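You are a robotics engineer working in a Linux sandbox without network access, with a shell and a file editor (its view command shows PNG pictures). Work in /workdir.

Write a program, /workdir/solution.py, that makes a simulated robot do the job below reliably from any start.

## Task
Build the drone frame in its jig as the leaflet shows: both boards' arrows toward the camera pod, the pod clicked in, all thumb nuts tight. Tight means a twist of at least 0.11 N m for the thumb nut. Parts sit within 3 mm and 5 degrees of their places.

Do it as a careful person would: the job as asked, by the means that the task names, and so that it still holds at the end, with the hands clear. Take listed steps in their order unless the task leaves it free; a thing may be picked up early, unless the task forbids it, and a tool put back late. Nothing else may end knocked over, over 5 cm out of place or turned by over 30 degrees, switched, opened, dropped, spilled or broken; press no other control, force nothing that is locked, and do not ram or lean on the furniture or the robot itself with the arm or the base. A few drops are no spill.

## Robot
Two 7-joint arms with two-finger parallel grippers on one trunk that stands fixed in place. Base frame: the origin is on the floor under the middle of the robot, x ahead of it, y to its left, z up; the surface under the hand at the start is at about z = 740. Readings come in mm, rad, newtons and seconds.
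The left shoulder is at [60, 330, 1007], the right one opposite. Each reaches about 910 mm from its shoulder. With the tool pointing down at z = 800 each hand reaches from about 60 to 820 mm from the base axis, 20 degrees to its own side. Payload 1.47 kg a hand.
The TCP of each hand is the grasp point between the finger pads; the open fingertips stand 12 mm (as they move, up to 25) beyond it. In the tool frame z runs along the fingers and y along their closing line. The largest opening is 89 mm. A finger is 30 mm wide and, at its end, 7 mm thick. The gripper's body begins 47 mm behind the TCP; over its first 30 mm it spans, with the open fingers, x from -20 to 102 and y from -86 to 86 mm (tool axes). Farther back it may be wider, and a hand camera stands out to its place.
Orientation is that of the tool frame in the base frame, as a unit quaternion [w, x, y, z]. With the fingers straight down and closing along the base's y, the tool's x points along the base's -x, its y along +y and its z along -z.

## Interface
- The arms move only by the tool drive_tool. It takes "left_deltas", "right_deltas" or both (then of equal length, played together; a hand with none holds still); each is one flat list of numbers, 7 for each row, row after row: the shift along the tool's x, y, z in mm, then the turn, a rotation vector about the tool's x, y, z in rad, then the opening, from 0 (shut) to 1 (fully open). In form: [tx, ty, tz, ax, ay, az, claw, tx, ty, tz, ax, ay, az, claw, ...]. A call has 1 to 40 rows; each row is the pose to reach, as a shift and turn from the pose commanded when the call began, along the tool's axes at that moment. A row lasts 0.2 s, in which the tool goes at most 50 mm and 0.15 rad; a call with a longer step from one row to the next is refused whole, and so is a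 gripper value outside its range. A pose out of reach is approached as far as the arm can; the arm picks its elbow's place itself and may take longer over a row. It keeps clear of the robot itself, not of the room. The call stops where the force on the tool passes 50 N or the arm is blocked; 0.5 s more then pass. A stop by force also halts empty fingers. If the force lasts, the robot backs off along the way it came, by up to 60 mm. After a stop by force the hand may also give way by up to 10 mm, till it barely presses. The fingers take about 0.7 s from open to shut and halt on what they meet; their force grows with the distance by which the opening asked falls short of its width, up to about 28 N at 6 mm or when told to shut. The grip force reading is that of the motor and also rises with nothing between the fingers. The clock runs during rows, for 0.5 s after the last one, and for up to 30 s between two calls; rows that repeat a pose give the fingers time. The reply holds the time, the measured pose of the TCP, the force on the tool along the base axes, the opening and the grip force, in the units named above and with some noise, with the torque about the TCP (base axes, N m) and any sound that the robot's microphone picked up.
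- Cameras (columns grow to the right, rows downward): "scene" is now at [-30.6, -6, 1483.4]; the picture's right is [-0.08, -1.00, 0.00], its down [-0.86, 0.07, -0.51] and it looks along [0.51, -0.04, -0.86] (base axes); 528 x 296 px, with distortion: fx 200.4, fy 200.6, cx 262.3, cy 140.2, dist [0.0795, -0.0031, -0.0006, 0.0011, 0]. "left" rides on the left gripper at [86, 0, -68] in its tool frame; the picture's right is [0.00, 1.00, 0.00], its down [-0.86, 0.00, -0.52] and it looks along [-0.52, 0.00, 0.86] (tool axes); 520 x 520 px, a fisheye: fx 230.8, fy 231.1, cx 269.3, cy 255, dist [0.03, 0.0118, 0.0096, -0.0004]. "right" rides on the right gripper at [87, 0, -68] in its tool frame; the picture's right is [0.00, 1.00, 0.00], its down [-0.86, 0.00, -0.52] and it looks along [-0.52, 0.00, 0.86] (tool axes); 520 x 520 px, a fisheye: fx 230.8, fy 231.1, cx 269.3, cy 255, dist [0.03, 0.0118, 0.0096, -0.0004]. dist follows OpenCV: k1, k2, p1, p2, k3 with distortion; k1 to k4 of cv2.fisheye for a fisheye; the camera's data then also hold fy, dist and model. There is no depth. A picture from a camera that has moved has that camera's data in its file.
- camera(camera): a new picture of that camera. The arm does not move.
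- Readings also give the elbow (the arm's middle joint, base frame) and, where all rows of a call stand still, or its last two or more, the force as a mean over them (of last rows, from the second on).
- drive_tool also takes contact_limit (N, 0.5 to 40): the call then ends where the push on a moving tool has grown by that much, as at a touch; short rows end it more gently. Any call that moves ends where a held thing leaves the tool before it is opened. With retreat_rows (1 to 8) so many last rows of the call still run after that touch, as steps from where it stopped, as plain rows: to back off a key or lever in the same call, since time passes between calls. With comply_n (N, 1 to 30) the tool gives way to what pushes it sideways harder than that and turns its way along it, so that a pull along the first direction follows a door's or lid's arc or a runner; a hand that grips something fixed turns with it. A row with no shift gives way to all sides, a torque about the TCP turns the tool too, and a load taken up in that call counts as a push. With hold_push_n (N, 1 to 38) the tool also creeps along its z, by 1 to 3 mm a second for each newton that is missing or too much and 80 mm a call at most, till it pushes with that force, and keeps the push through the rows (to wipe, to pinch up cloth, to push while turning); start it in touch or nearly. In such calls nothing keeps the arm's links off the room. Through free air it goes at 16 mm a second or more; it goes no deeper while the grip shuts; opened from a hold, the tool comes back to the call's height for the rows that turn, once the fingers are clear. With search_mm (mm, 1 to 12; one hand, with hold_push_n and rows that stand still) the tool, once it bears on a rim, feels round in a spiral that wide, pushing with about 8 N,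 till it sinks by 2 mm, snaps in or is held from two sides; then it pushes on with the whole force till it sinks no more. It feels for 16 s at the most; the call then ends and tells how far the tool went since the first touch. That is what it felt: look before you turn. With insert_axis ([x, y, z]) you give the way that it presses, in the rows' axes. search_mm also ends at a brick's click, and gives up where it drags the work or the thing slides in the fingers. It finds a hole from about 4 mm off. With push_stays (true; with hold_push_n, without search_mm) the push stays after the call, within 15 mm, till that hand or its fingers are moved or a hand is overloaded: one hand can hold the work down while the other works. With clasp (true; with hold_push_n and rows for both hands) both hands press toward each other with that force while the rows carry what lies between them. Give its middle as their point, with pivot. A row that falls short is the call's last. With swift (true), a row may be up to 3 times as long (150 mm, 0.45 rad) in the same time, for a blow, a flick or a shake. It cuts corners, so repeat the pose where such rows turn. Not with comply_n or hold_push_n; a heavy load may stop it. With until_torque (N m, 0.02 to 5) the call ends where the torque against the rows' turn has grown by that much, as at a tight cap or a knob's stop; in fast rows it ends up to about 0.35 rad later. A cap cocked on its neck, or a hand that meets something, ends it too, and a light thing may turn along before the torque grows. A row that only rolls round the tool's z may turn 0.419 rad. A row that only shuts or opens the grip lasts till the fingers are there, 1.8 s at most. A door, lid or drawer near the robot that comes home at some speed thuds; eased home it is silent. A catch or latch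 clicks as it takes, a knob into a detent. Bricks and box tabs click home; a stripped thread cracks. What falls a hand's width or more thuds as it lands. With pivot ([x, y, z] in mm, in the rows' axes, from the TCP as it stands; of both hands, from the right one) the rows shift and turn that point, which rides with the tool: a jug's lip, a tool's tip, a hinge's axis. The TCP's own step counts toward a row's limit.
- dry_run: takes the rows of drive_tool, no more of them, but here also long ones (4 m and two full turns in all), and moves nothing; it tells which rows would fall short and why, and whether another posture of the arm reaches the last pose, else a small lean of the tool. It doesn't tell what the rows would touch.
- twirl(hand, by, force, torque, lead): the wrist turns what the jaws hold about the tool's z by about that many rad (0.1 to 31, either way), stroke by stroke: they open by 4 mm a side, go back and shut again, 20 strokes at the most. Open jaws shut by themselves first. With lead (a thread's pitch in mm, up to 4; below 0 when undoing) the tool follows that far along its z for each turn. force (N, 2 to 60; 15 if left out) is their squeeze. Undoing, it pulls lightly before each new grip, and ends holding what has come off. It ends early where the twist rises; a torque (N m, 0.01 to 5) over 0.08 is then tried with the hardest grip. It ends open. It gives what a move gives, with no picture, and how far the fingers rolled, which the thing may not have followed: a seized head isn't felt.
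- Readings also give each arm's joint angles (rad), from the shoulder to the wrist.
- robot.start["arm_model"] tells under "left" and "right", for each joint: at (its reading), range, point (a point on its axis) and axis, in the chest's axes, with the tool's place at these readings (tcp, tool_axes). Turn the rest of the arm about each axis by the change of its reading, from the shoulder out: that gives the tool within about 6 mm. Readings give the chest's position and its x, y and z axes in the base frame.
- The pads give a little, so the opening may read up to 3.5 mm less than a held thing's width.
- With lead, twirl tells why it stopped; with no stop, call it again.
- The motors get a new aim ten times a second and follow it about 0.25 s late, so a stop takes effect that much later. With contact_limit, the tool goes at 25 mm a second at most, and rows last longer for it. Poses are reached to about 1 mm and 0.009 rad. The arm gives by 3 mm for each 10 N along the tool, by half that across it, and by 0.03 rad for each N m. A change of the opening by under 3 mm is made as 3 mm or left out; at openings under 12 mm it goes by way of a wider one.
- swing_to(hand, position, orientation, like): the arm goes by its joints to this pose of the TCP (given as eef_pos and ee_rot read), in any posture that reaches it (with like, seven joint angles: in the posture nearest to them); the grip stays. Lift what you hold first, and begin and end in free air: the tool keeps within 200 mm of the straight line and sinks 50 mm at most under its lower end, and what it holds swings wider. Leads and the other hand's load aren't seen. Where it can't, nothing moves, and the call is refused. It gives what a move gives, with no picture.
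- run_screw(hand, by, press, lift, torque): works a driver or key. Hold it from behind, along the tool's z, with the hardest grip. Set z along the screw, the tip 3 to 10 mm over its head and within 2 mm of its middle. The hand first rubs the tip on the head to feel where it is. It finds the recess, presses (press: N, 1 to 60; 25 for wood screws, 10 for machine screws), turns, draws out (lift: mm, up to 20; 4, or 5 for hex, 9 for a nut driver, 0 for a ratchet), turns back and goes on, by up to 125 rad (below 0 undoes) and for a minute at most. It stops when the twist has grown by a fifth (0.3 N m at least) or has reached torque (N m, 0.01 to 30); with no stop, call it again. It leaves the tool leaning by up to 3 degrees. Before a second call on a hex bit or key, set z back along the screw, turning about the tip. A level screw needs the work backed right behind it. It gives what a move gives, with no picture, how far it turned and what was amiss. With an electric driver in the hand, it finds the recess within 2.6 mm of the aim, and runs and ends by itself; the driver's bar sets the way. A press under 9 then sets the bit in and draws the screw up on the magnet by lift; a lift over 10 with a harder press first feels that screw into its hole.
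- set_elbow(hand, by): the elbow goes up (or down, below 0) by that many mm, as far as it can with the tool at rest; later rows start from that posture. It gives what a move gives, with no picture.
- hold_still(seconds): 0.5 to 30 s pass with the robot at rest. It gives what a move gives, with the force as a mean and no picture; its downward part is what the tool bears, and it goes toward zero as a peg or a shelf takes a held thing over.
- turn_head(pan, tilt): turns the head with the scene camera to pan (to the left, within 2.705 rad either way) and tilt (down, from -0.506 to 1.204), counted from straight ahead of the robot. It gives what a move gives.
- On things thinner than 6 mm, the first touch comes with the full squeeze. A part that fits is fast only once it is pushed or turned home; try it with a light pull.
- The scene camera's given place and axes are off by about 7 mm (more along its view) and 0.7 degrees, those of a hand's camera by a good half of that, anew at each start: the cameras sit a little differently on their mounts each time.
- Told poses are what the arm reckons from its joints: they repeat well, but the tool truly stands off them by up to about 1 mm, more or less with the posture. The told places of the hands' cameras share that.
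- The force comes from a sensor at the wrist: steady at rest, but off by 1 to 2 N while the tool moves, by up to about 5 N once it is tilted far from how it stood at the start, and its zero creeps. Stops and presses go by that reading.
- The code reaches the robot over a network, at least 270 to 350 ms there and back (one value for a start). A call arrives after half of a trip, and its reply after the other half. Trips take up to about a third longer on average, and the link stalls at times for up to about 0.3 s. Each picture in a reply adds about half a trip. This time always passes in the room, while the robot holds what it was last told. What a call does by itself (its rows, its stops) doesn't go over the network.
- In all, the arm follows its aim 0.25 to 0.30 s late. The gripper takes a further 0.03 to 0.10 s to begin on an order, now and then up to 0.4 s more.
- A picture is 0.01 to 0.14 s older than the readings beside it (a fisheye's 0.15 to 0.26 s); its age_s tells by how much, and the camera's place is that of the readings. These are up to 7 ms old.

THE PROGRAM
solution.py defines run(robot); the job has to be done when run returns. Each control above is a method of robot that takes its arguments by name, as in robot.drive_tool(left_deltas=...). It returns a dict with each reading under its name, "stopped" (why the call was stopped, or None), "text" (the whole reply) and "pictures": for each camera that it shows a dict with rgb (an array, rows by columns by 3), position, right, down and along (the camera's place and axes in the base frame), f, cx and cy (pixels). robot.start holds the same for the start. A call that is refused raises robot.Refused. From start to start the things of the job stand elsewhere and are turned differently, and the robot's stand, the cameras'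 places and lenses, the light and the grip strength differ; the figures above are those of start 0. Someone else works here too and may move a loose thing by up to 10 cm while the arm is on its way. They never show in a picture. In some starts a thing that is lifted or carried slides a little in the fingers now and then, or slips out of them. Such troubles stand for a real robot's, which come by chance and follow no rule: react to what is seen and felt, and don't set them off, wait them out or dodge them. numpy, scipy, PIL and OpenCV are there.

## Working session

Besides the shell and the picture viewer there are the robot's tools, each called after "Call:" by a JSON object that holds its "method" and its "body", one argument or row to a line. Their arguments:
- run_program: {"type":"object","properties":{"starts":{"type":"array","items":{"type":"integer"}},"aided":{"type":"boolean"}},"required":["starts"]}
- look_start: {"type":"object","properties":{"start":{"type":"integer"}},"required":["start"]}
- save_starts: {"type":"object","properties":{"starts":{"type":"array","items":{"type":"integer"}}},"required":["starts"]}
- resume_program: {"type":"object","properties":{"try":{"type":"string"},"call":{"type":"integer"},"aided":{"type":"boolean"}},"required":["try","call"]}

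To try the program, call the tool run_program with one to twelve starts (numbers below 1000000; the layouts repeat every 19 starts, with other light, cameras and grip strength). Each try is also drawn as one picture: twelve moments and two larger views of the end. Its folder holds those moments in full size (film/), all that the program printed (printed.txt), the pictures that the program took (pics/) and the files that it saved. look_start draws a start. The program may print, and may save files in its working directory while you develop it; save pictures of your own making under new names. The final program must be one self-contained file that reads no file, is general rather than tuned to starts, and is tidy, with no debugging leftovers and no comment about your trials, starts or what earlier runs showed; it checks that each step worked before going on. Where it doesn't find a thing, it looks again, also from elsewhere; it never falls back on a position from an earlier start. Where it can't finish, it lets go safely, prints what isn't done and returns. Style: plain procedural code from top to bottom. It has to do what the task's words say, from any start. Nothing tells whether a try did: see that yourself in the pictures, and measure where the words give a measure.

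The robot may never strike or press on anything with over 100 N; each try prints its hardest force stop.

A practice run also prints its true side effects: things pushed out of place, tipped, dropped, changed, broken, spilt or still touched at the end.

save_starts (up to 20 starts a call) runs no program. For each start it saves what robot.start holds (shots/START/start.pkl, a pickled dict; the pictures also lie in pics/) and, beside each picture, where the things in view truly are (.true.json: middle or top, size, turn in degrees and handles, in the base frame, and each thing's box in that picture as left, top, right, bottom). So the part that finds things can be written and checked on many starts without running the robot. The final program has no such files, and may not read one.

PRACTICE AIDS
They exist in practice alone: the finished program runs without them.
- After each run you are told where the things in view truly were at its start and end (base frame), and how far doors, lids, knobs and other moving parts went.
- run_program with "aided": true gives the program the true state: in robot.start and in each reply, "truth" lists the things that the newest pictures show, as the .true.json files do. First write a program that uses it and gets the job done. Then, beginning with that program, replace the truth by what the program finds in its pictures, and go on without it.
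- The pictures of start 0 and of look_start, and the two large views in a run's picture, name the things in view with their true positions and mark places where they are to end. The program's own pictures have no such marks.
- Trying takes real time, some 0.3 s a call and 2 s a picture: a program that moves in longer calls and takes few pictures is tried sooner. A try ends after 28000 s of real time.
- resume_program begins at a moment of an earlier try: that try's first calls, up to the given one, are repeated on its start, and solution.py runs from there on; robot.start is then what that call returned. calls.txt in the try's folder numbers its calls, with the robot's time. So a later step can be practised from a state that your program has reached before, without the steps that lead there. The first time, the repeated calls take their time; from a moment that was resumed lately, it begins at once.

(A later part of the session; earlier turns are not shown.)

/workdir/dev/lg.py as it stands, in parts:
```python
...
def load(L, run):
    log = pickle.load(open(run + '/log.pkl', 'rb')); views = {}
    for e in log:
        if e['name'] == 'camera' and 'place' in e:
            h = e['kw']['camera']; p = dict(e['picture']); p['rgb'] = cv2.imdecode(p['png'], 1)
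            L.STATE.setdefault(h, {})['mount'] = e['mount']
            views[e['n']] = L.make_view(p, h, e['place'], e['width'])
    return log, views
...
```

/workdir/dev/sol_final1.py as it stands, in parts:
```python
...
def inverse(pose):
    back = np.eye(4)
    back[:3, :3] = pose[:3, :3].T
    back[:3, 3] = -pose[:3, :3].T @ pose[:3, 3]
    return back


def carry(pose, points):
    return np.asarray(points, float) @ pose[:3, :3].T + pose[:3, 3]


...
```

View /workdir/tmp/check.png

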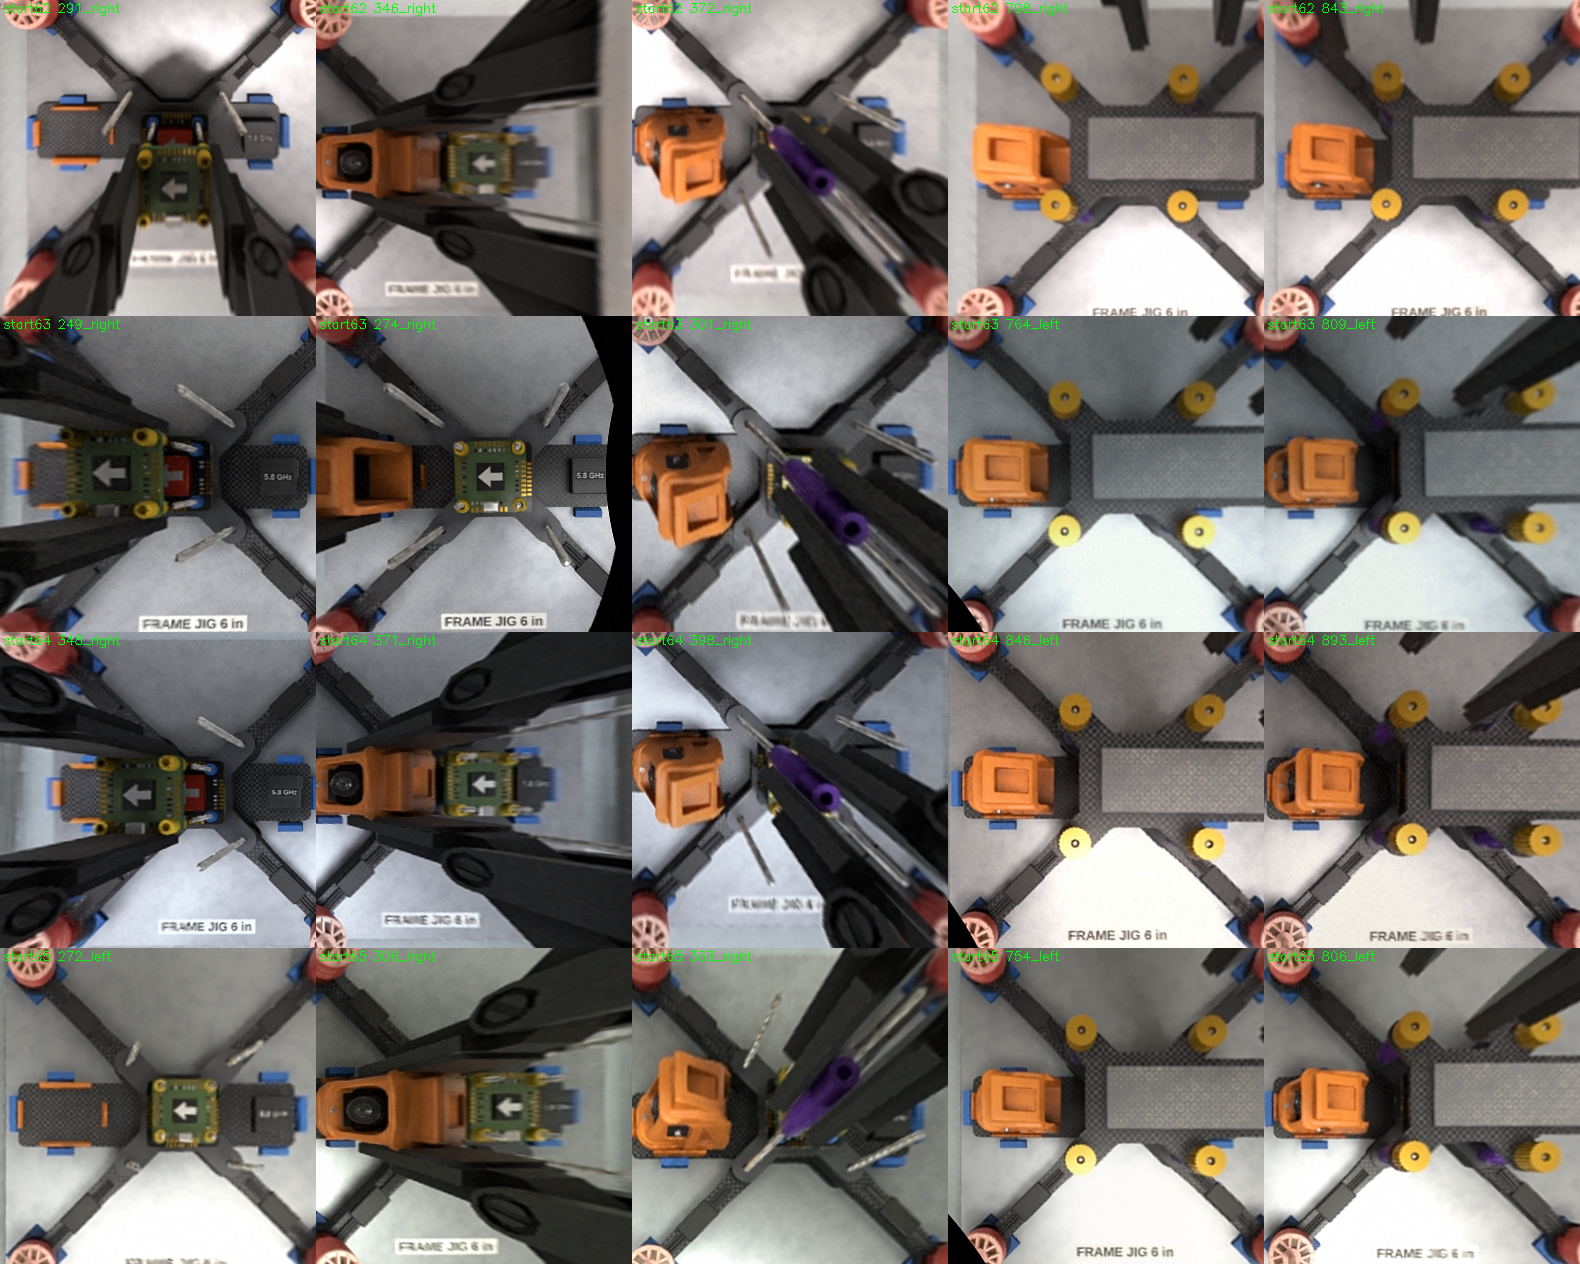

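Call:
{"method": "run_program", "body": {
  "starts": [66,68,69,70]
}}

```text
start 66: the program ran to its end; ended at 1443 s after 786 calls; force stops 0; side effects: none; picture: runs/036_start66/film.png
truly, at the start (base frame, mm): motor arm middle [540.0, 319.0, 772.0], turned 0.0 degrees; motor arm middle [541.0, 261.0, 772.0], turned 0.0 degrees; motor arm middle [541.0, 203.0, 772.0], turned 0.0 degrees; motor arm middle [686.0, 100.0, 759.0], turned -88.0 degrees; middle plate middle [400.0, 161.0, 755.0], turned -90.0 degrees; top plate middle [399.0, 278.0, 756.0], turned -90.0 degrees; speed controller middle [425.0, -247.0, 757.0], turned -90.0 degrees; flight controller middle [426.0, -329.0, 757.0], turned -90.0 degrees; spacer middle [617.0, -263.0, 759.0], turned 32.0 degrees; spacer middle [727.0, -173.0, 754.0], turned -19.0 degrees; spacer middle [730.0, -323.0, 754.0], turned -172.0 degrees; spacer middle [650.0, -421.0, 754.0], turned 74.0 degrees; thumb nut middle [553.0, -436.0, 745.0], turned 16.0 degrees; thumb nut middle [356.0, -279.0, 745.0], turned 174.0 degrees; thumb nut middle [459.0, -425.0, 745.0], turned 172.0 degrees; thumb nut middle [521.0, -236.0, 751.0], turned 49.0 degrees
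truly, at the end (base frame, mm): motor arm middle [472.0, -108.0, 772.0], turned -134.0 degrees; motor arm middle [588.0, 9.0, 772.0], turned 46.0 degrees; motor arm middle [588.0, -108.0, 772.0], turned -46.0 degrees; motor arm middle [472.0, 9.0, 772.0], turned 135.0 degrees; middle plate middle [530.0, -49.0, 760.0], turned 0.0 degrees; top plate middle [530.0, -68.0, 793.0], turned -90.0 degrees; spacer middle [563.0, -16.0, 776.0], turned 159.0 degrees; spacer middle [563.0, -82.0, 776.0], turned 144.0 degrees; spacer middle [497.0, -82.0, 776.0], turned -38.0 degrees; spacer middle [497.0, -16.0, 776.0], turned 162.0 degrees; thumb nut middle [498.0, -15.0, 798.0], turned -20.0 degrees; camera pod middle [531.0, 25.0, 774.0], turned -90.0 degrees; hardware tray middle [508.0, -299.0, 748.0], turned -90.0 degrees; large kit tray middle [481.0, 232.0, 747.0], turned -90.0 degrees
Done: the frame is built and its nuts are tight.

start 68: the program ran to its end; ended at 1463 s after 829 calls; force stops 0; side effects: none; picture: runs/036_start68/film.png
truly, at the start (base frame, mm): motor arm middle [724.0, 382.0, 762.0], turned -94.0 degrees; motor arm middle [730.0, 148.0, 759.0], turned -104.0 degrees; motor arm middle [609.0, 256.0, 772.0], turned 0.0 degrees; motor arm middle [609.0, 198.0, 772.0], turned 0.0 degrees; middle plate middle [468.0, 215.0, 755.0], turned -90.0 degrees; top plate middle [468.0, 332.0, 756.0], turned -90.0 degrees; speed controller middle [474.0, -228.0, 757.0], turned -88.0 degrees; flight controller middle [477.0, -310.0, 757.0], turned -88.0 degrees; spacer middle [774.0, -120.0, 754.0], turned 129.0 degrees; spacer middle [737.0, -227.0, 754.0], turned 43.0 degrees; spacer middle [695.0, -142.0, 754.0], turned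 136.0 degrees; spacer middle [643.0, -255.0, 759.0], turned -85.0 degrees; thumb nut middle [560.0, -285.0, 751.0], turned 23.0 degrees; thumb nut middle [400.0, -213.0, 745.0], turned 130.0 degrees; thumb nut middle [548.0, -332.0, 751.0], turned 128.0 degrees; thumb nut middle [613.0, -204.0, 751.0], turned 85.0 degrees
truly, at the end (base frame, mm): motor arm middle [639.0, 58.0, 772.0], turned 45.0 degrees; motor arm middle [522.0, -57.0, 772.0], turned -135.0 degrees; motor arm middle [522.0, 59.0, 772.0], turned 135.0 degrees; motor arm middle [637.0, -58.0, 772.0], turned -46.0 degrees; middle plate middle [580.0, 0.0, 760.0], turned 179.0 degrees; top plate middle [579.0, -19.0, 793.0], turned -91.0 degrees; speed controller middle [580.0, 0.0, 766.0], turned -91.0 degrees; spacer middle [547.0, -32.0, 776.0], turned 143.0 degrees; spacer middle [548.0, 34.0, 776.0], turned 25.0 degrees; spacer middle [613.0, 33.0, 776.0], turned -108.0 degrees; thumb nut middle [547.0, 34.0, 798.0], turned -10.0 degrees; thumb nut middle [547.0, -32.0, 798.0], turned 9.0 degrees; thumb nut middle [613.0, -33.0, 798.0], turned 141.0 degrees; thumb nut middle [613.0, 33.0, 798.0], turned 46.0 degrees; camera pod middle [581.0, 75.0, 774.0], turned -91.0 degrees; large kit tray middle [550.0, 285.0, 747.0], turned -90.0 degrees
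Done: the frame is built and its nuts are tight.

start 69: the program ran to its end; ended at 1337 s after 733 calls; force stops 0; side effects: none; picture: runs/036_start69/film.png
truly, at the start (base frame, mm): motor arm middle [509.0, 472.0, 772.0], turned 0.0 degrees; motor arm middle [509.0, 414.0, 772.0], turned 0.0 degrees; motor arm middle [509.0, 356.0, 772.0], turned 0.0 degrees; motor arm middle [637.0, 234.0, 766.0], turned 141.0 degrees; middle plate middle [368.0, 315.0, 755.0], turned -90.0 degrees; top plate middle [368.0, 432.0, 756.0], turned -90.0 degrees; speed controller middle [368.0, -110.0, 757.0], turned -90.0 degrees; flight controller middle [368.0, -192.0, 757.0], turned -90.0 degrees; spacer middle [607.0, -113.0, 754.0], turned -37.0 degrees; spacer middle [605.0, -175.0, 754.0], turned -91.0 degrees; spacer middle [690.0, -118.0, 754.0], turned 92.0 degrees; spacer middle [678.0, -215.0, 754.0], turned -40.0 degrees; thumb nut middle [545.0, -275.0, 745.0], turned -95.0 degrees; thumb nut middle [293.0, -116.0, 745.0], turned 53.0 degrees; thumb nut middle [481.0, -244.0, 751.0], turned 93.0 degrees; thumb nut middle [448.0, -212.0, 751.0], turned 50.0 degrees
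truly, at the end (base frame, mm): motor arm middle [421.0, 42.0, 772.0], turned -135.0 degrees; motor arm middle [536.0, 39.0, 772.0], turned -48.0 degrees; motor arm middle [537.0, 157.0, 772.0], turned 46.0 degrees; motor arm middle [423.0, 158.0, 772.0], turned 134.0 degrees; middle plate middle [480.0, 98.0, 760.0], turned 179.0 degrees; top plate middle [480.0, 80.0, 793.0], turned -91.0 degrees; speed controller middle [480.0, 99.0, 766.0], turned -92.0 degrees; spacer middle [448.0, 132.0, 776.0], turned -23.0 degrees; spacer middle [447.0, 67.0, 776.0], turned -81.0 degrees; spacer middle [512.0, 66.0, 776.0], turned -133.0 degrees; spacer middle [513.0, 131.0, 776.0], turned 108.0 degrees; thumb nut middle [513.0, 66.0, 798.0], turned -123.0 degrees; thumb nut middle [447.0, 132.0, 798.0], turned 85.0 degrees; thumb nut middle [513.0, 132.0, 798.0], turned -109.0 degrees; thumb nut middle [447.0, 66.0, 798.0], turned -159.0 degrees; camera pod middle [481.0, 173.0, 774.0], turned -90.0 degrees
Done: the frame is built and its nuts are tight.

start 70: the program ran to its end; ended at 1501 s after 826 calls; force stops 0; side effects: none; picture: runs/036_start70/film.png
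truly, at the start (base frame, mm): motor arm middle [618.0, 461.0, 772.0], turned 0.0 degrees; motor arm middle [618.0, 403.0, 772.0], turned 0.0 degrees; motor arm middle [652.0, 343.0, 772.0], turned -10.0 degrees; motor arm middle [618.0, 287.0, 772.0], turned 0.0 degrees; middle plate middle [477.0, 304.0, 755.0], turned -90.0 degrees; top plate middle [476.0, 421.0, 756.0], turned -90.0 degrees; speed controller middle [468.0, -110.0, 757.0], turned -90.0 degrees; flight controller middle [468.0, -192.0, 757.0], turned -90.0 degrees; spacer middle [621.0, -156.0, 759.0], turned 151.0 degrees; spacer middle [653.0, -273.0, 754.0], turned -180.0 degrees; spacer middle [731.0, -112.0, 754.0], turned 136.0 degrees; spacer middle [785.0, -139.0, 754.0], turned -99.0 degrees; thumb nut middle [522.0, -85.0, 751.0], turned 123.0 degrees; thumb nut middle [550.0, -120.0, 751.0], turned 103.0 degrees; thumb nut middle [582.0, -50.0, 745.0], turned 129.0 degrees; thumb nut middle [521.0, -44.0, 745.0], turned -55.0 degrees
truly, at the end (base frame, mm): motor arm middle [521.0, 41.0, 772.0], turned -136.0 degrees; motor arm middle [523.0, 157.0, 772.0], turned 134.0 degrees; motor arm middle [637.0, 39.0, 772.0], turned -46.0 degrees; motor arm middle [639.0, 155.0, 772.0], turned 44.0 degrees; middle plate middle [580.0, 98.0, 760.0], turned 179.0 degrees; top plate middle [580.0, 79.0, 793.0], turned -91.0 degrees; speed controller middle [579.0, 99.0, 766.0], turned -91.0 degrees; spacer middle [548.0, 132.0, 776.0], turned 73.0 degrees; spacer middle [613.0, 131.0, 776.0], turned -26.0 degrees; spacer middle [546.0, 66.0, 776.0], turned 165.0 degrees; thumb nut middle [613.0, 65.0, 798.0], turned 136.0 degrees; thumb nut middle [613.0, 131.0, 798.0], turned 72.0 degrees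; thumb nut middle [547.0, 132.0, 798.0], turned 80.0 degrees; thumb nut middle [547.0, 66.0, 798.0], turned -97.0 degrees; camera pod middle [581.0, 172.0, 774.0], turned -90.0 degrees; large kit tray middle [559.0, 374.0, 747.0], turned -90.0 degrees
Done: the frame is built and its nuts are tight.
```

```bash
cd /workdir; OMP_NUM_THREADS=1 python3 dev/check.py 036_start66,530,-49 036_start68,580,0 036_start69,480,98 036_start70,580,98
```

```text
(no output)
```

View /workdir/tmp/check.png

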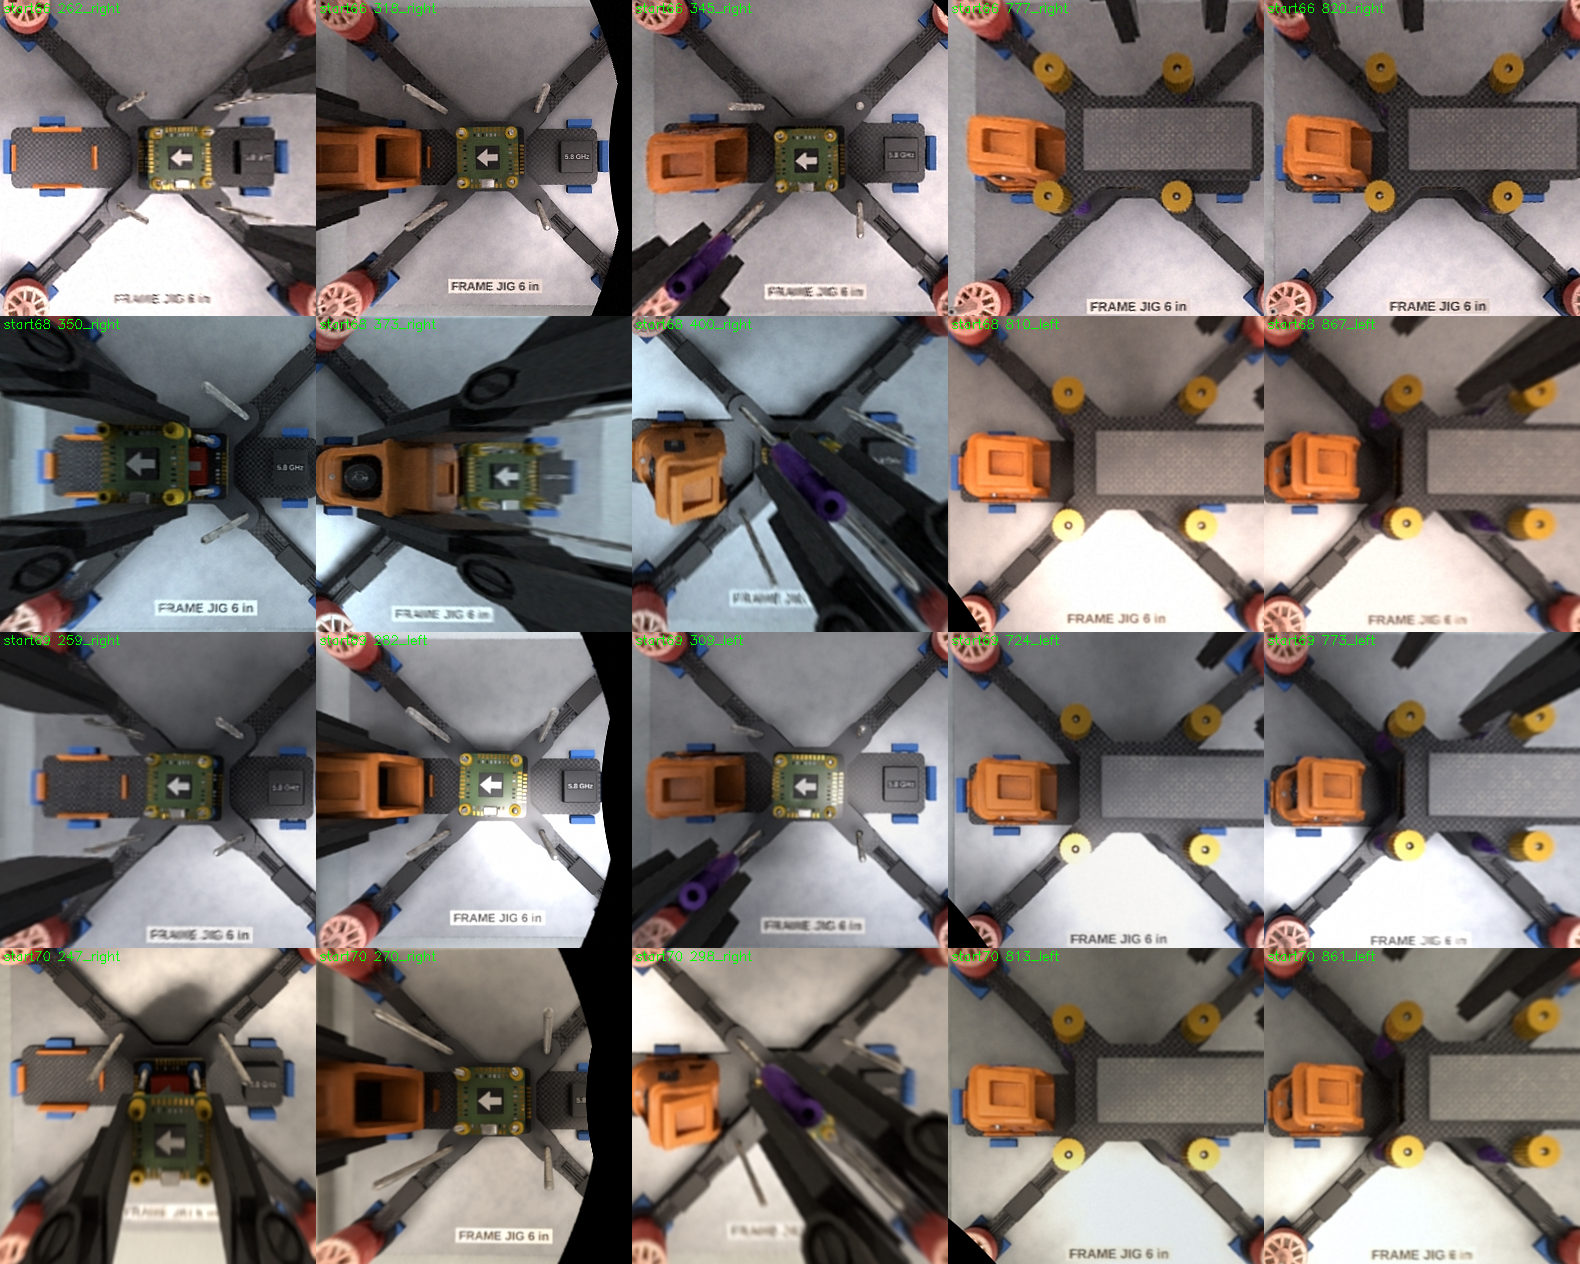

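```bash
cd /workdir; cat > dev/picks.py <<'EOF'
import sys, glob, json, numpy as np
sys.path.insert(0, 'dev'); import final as L
def tool(p):
    c = json.load(open(p[:-4] + '.json')); eye = np.eye(4)
    eye[:3, :3] = np.array([c['right'], c['down'], c['along']]).T; eye[:3, 3] = c['position']
    return eye @ L.inverse(L.MOUNT)
for arg in sys.argv[1:]:
    run, x, y = arg.split(','); c = np.array([float(x), float(y), 752.5])
    pics = sorted([p for p in glob.glob('runs/%s/pics/*.png' % run) if 'scene' not in p], key=lambda p: int(p.split('/')[-1].split('_')[0]))
    out = []
    for p in pics:
        T = tool(p); tip = L.carry(T, (0, 0, 24)) - c
        if T[2, 3] < 850 and tip[2] < 54:
            rest = (abs(tip[0] + 172) < 45 and abs(tip[1]) < 110) or (abs(abs(tip[0]) - 86) < 22 and abs(tip[1]) < 22)
            onframe = np.hypot(*tip[:2]) < 118 and not rest
            out.append('%s%s(%d,%d)%s' % (p.split('/')[-1].split('_')[0], p.split('_')[-1][0], *(tip + c)[:2], 'R' if rest else 'F' if onframe else ''))
    print(run, len(pics), 'pics', sum(not o.endswith('F') for o in out), 'hovers:', ' '.join(out))
EOF
python3 dev/picks.py 034_start57,431,1 034_start58,530,-99 034_start60,480,-49 034_start61,530,1 035_start62,630,-49 035_start63,531,49 035_start64,480,48 035_start65,531,51 036_start66,530,-49 036_start68,580,0 036_start69,480,98 036_start70,580,98
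```

```text
034_start57 132 pics 17 hovers: 081l(470,314) 110l(589,228) 139l(470,373) 166l(470,198) 190l(317,215) 201l(430,1)F 219r(316,-208) 230r(429,2)F 243r(317,-290) 254r(429,2)F 267r(383,-214) 277r(429,73)F 294r(584,-164) 317r(552,-315) 341r(506,-141) 364r(606,-211) 391l(317,351) 402l(431,1)F 420r(419,-275) 443r(404,-143) 466r(405,-340) 488r(243,-236)
034_start58 152 pics 19 hovers: 087r(566,157) 118l(617,271) 142r(360,-44)R 169l(612,212) 188l(359,-43)R 213l(579,77) 236l(412,127) 247l(529,-99)F 264r(416,-310) 275r(528,-100)F 288r(416,-392) 298r(529,-100)F 311r(537,-486) 322r(529,-29)F 341r(637,-248) 369r(637,-283) 392r(572,-303) 415r(655,-451) 477l(421,262) 488l(530,-100)F 505r(520,-546) 527r(342,-487) 550r(347,-356) 574r(496,-308)
034_start60 141 pics 17 hovers: 080l(643,156) 113l(514,204) 139l(517,320) 164l(516,262) 224l(360,165) 235l(480,-48)F 253r(366,-258) 263r(477,-47)F 276r(366,-340) 287r(477,-48)F 300r(298,-218) 310r(478,22)F 326r(637,-247) 350r(604,-324) 373r(656,-281) 396r(662,-195) 426l(364,302) 436l(482,-47)F 453r(475,-233) 478r(292,-341) 501r(419,-355) 524r(443,-339)
034_start61 147 pics 19 hovers: 081l(678,257) 089l(569,198) 115l(584,309) 141l(626,371) 166l(738,215) 184l(362,56)R 210l(417,215) 220l(530,0)F 240r(418,-209) 251r(532,0)F 265r(417,-292) 276r(530,-1)F 288r(503,-320) 299r(530,69)F 315r(652,-207) 338r(574,-207) 362r(660,-291) 385r(740,-163) 449l(418,351) 459l(530,2)F 478r(348,-140) 501r(403,-139) 524r(460,-185) 546r(461,-383)
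035_start62 154 pics 20 hovers: 080l(778,116) 110l(669,264) 139l(669,322) 164l(669,206) 226l(517,164) 237l(629,-48)F 255r(523,-246) 266r(628,-42)F 280r(526,-328) 291r(628,-49)F 303r(604,-330) 319r(607,-341) 335r(609,-330) 346r(629,21)F 362r(682,-329) 389r(679,-228) 412r(801,-354) 428r(801,-353) 451r(823,-216) 478l(517,301) 488l(629,-50)F 505r(521,-432) 529r(569,-225) 552r(589,-430) 575r(704,-434)
035_start63 144 pics 18 hovers: 081l(688,380) 108l(568,418) 134l(567,302) 159l(601,233) 185l(413,262) 196l(531,52)F 214r(444,-290) 225r(528,51)F 238r(526,-289) 249r(528,51)F 263r(524,-220) 274r(527,120)F 290r(640,-214) 314r(413,-87) 337r(667,-119) 362r(732,-150) 427l(415,399) 437l(532,51)F 450l(532,-100) 477r(465,-104) 486r(462,-231) 510r(341,-275) 533r(465,-104)
035_start64 165 pics 23 hovers: 082l(516,248) 110l(541,399) 121l(637,292) 148l(521,306) 178l(541,400) 188l(545,410) 198l(547,424) 208l(532,358) 227l(312,60)R 286l(365,274) 297l(482,49)F 314r(368,-158) 325r(480,51)F 337r(368,-240) 348r(480,54)F 361r(430,-173) 371r(480,123)F 387r(610,-317) 410r(604,-195) 433r(636,-99) 456r(687,-222) 518l(375,411) 528l(481,49)F 545r(293,-145) 568r(427,-131) 590r(436,-257) 613r(435,-333) 628r(451,-231)
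035_start65 142 pics 17 hovers: 081l(553,242) 107l(692,317) 134l(558,416) 159l(557,359) 184l(400,265) 195l(529,50)F 212r(418,-159) 223r(530,51)F 236r(418,-242) 247r(529,51)F 295r(489,-246) 306r(529,122)F 323r(659,-202) 346r(614,-223) 374r(657,-131) 399r(651,-243) 426l(405,401) 437l(529,51)F 449l(409,-84) 480r(494,-186) 504r(557,-238) 528r(504,-148)
036_start66 148 pics 19 hovers: 082l(550,202) 111l(549,319) 140l(685,89) 166l(550,261) 193l(399,160) 204l(529,-48)F 221r(425,-247) 232r(529,-49)F 245r(426,-329) 256r(530,-49)F 307r(529,-287) 318r(529,22)F 334r(651,-420) 357r(617,-263) 383r(731,-323) 406r(727,-172) 433l(397,297) 449l(507,160) 456l(506,159) 467l(528,-48)F 485r(522,-235) 507r(554,-436) 530r(460,-425) 553r(356,-279)
036_start68 150 pics 22 hovers: 080l(621,197) 106l(411,11)R 136l(621,255) 152l(620,254) 176l(411,12)R 202l(726,136) 228l(718,328) 247l(410,10)R 262l(405,-1)R 289l(468,214) 299l(580,0)F 316r(475,-229) 327r(581,-2)F 339r(479,-311) 350r(581,0)F 363r(541,-217) 373r(581,68)F 389r(644,-255) 415r(695,-140) 438r(737,-228) 461r(775,-120) 488l(467,350) 499l(580,0)F 515r(561,-285) 538r(400,-213) 562r(549,-332) 586r(614,-203)
036_start69 135 pics 17 hovers: 081l(627,239) 111l(521,471) 137l(520,412) 165l(520,354) 189l(368,313) 200l(481,99)F 213l(367,-111) 224l(481,99)F 242r(368,-191) 253r(481,101)F 271l(433,-157) 282l(480,171)F 298l(606,-113) 333r(678,-214) 357r(604,-174) 380r(692,-116) 408l(367,450) 418l(481,99)F 431l(291,-118) 459r(483,-233) 482r(447,-211) 505r(544,-284)
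036_start70 147 pics 18 hovers: 082l(629,401) 108l(628,459) 134l(652,341) 159l(630,286) 183l(477,302) 194l(581,99)F 207l(469,-112) 218l(581,98)F 236r(468,-191) 247r(581,100)F 260r(546,-211) 270r(581,171)F 287r(653,-271) 315r(621,-155) 339r(732,-111) 363r(785,-137) 392l(476,439) 407l(473,442) 418l(581,97)F 430l(581,-41) 454l(521,-45) 477l(551,-122) 500l(516,-93)
```

```bash
cd /workdir; cat > dev/raw.py <<'EOF'
import sys, glob, cv2, numpy as np
rows = []
for arg in sys.argv[1:]:
    run, a, b = arg.split(',')
    pics = sorted([p for p in glob.glob('runs/%s/pics/*.png' % run) if 'scene' not in p and int(a) <= int(p.split('/')[-1].split('_')[0]) <= int(b)], key=lambda p: int(p.split('/')[-1].split('_')[0]))
    tiles = []
    for p in pics:
        t = cv2.resize(cv2.imread(p)[60:420, 90:450], (262, 262), interpolation=cv2.INTER_AREA)
        cv2.putText(t, run[9:] + ' ' + p.split('/')[-1][:-4], (3, 12), 0, 0.45, (0, 255, 0), 1); tiles.append(t)
    while len(tiles) % 7: tiles.append(np.zeros((262, 262, 3), np.uint8))
    rows += [np.hstack(tiles[i:i + 7]) for i in range(0, len(tiles), 7)]
cv2.imwrite('tmp/raw.png', np.vstack(rows))
EOF
python3 dev/raw.py 034_start61,76,100 034_start61,158,186 035_start62,298,340 035_start62,408,436 035_start63,470,492; cp tmp/raw.png tmp/raw1.png
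python3 dev/raw.py 035_start64,104,124 035_start64,172,230 035_start64,608,640 036_start66,428,470; cp tmp/raw.png tmp/raw2.png
python3 dev/raw.py 036_start68,130,160 036_start68,240,272 036_start70,388,420; cp tmp/raw.png tmp/raw3.png
```

```text
(no output)
```

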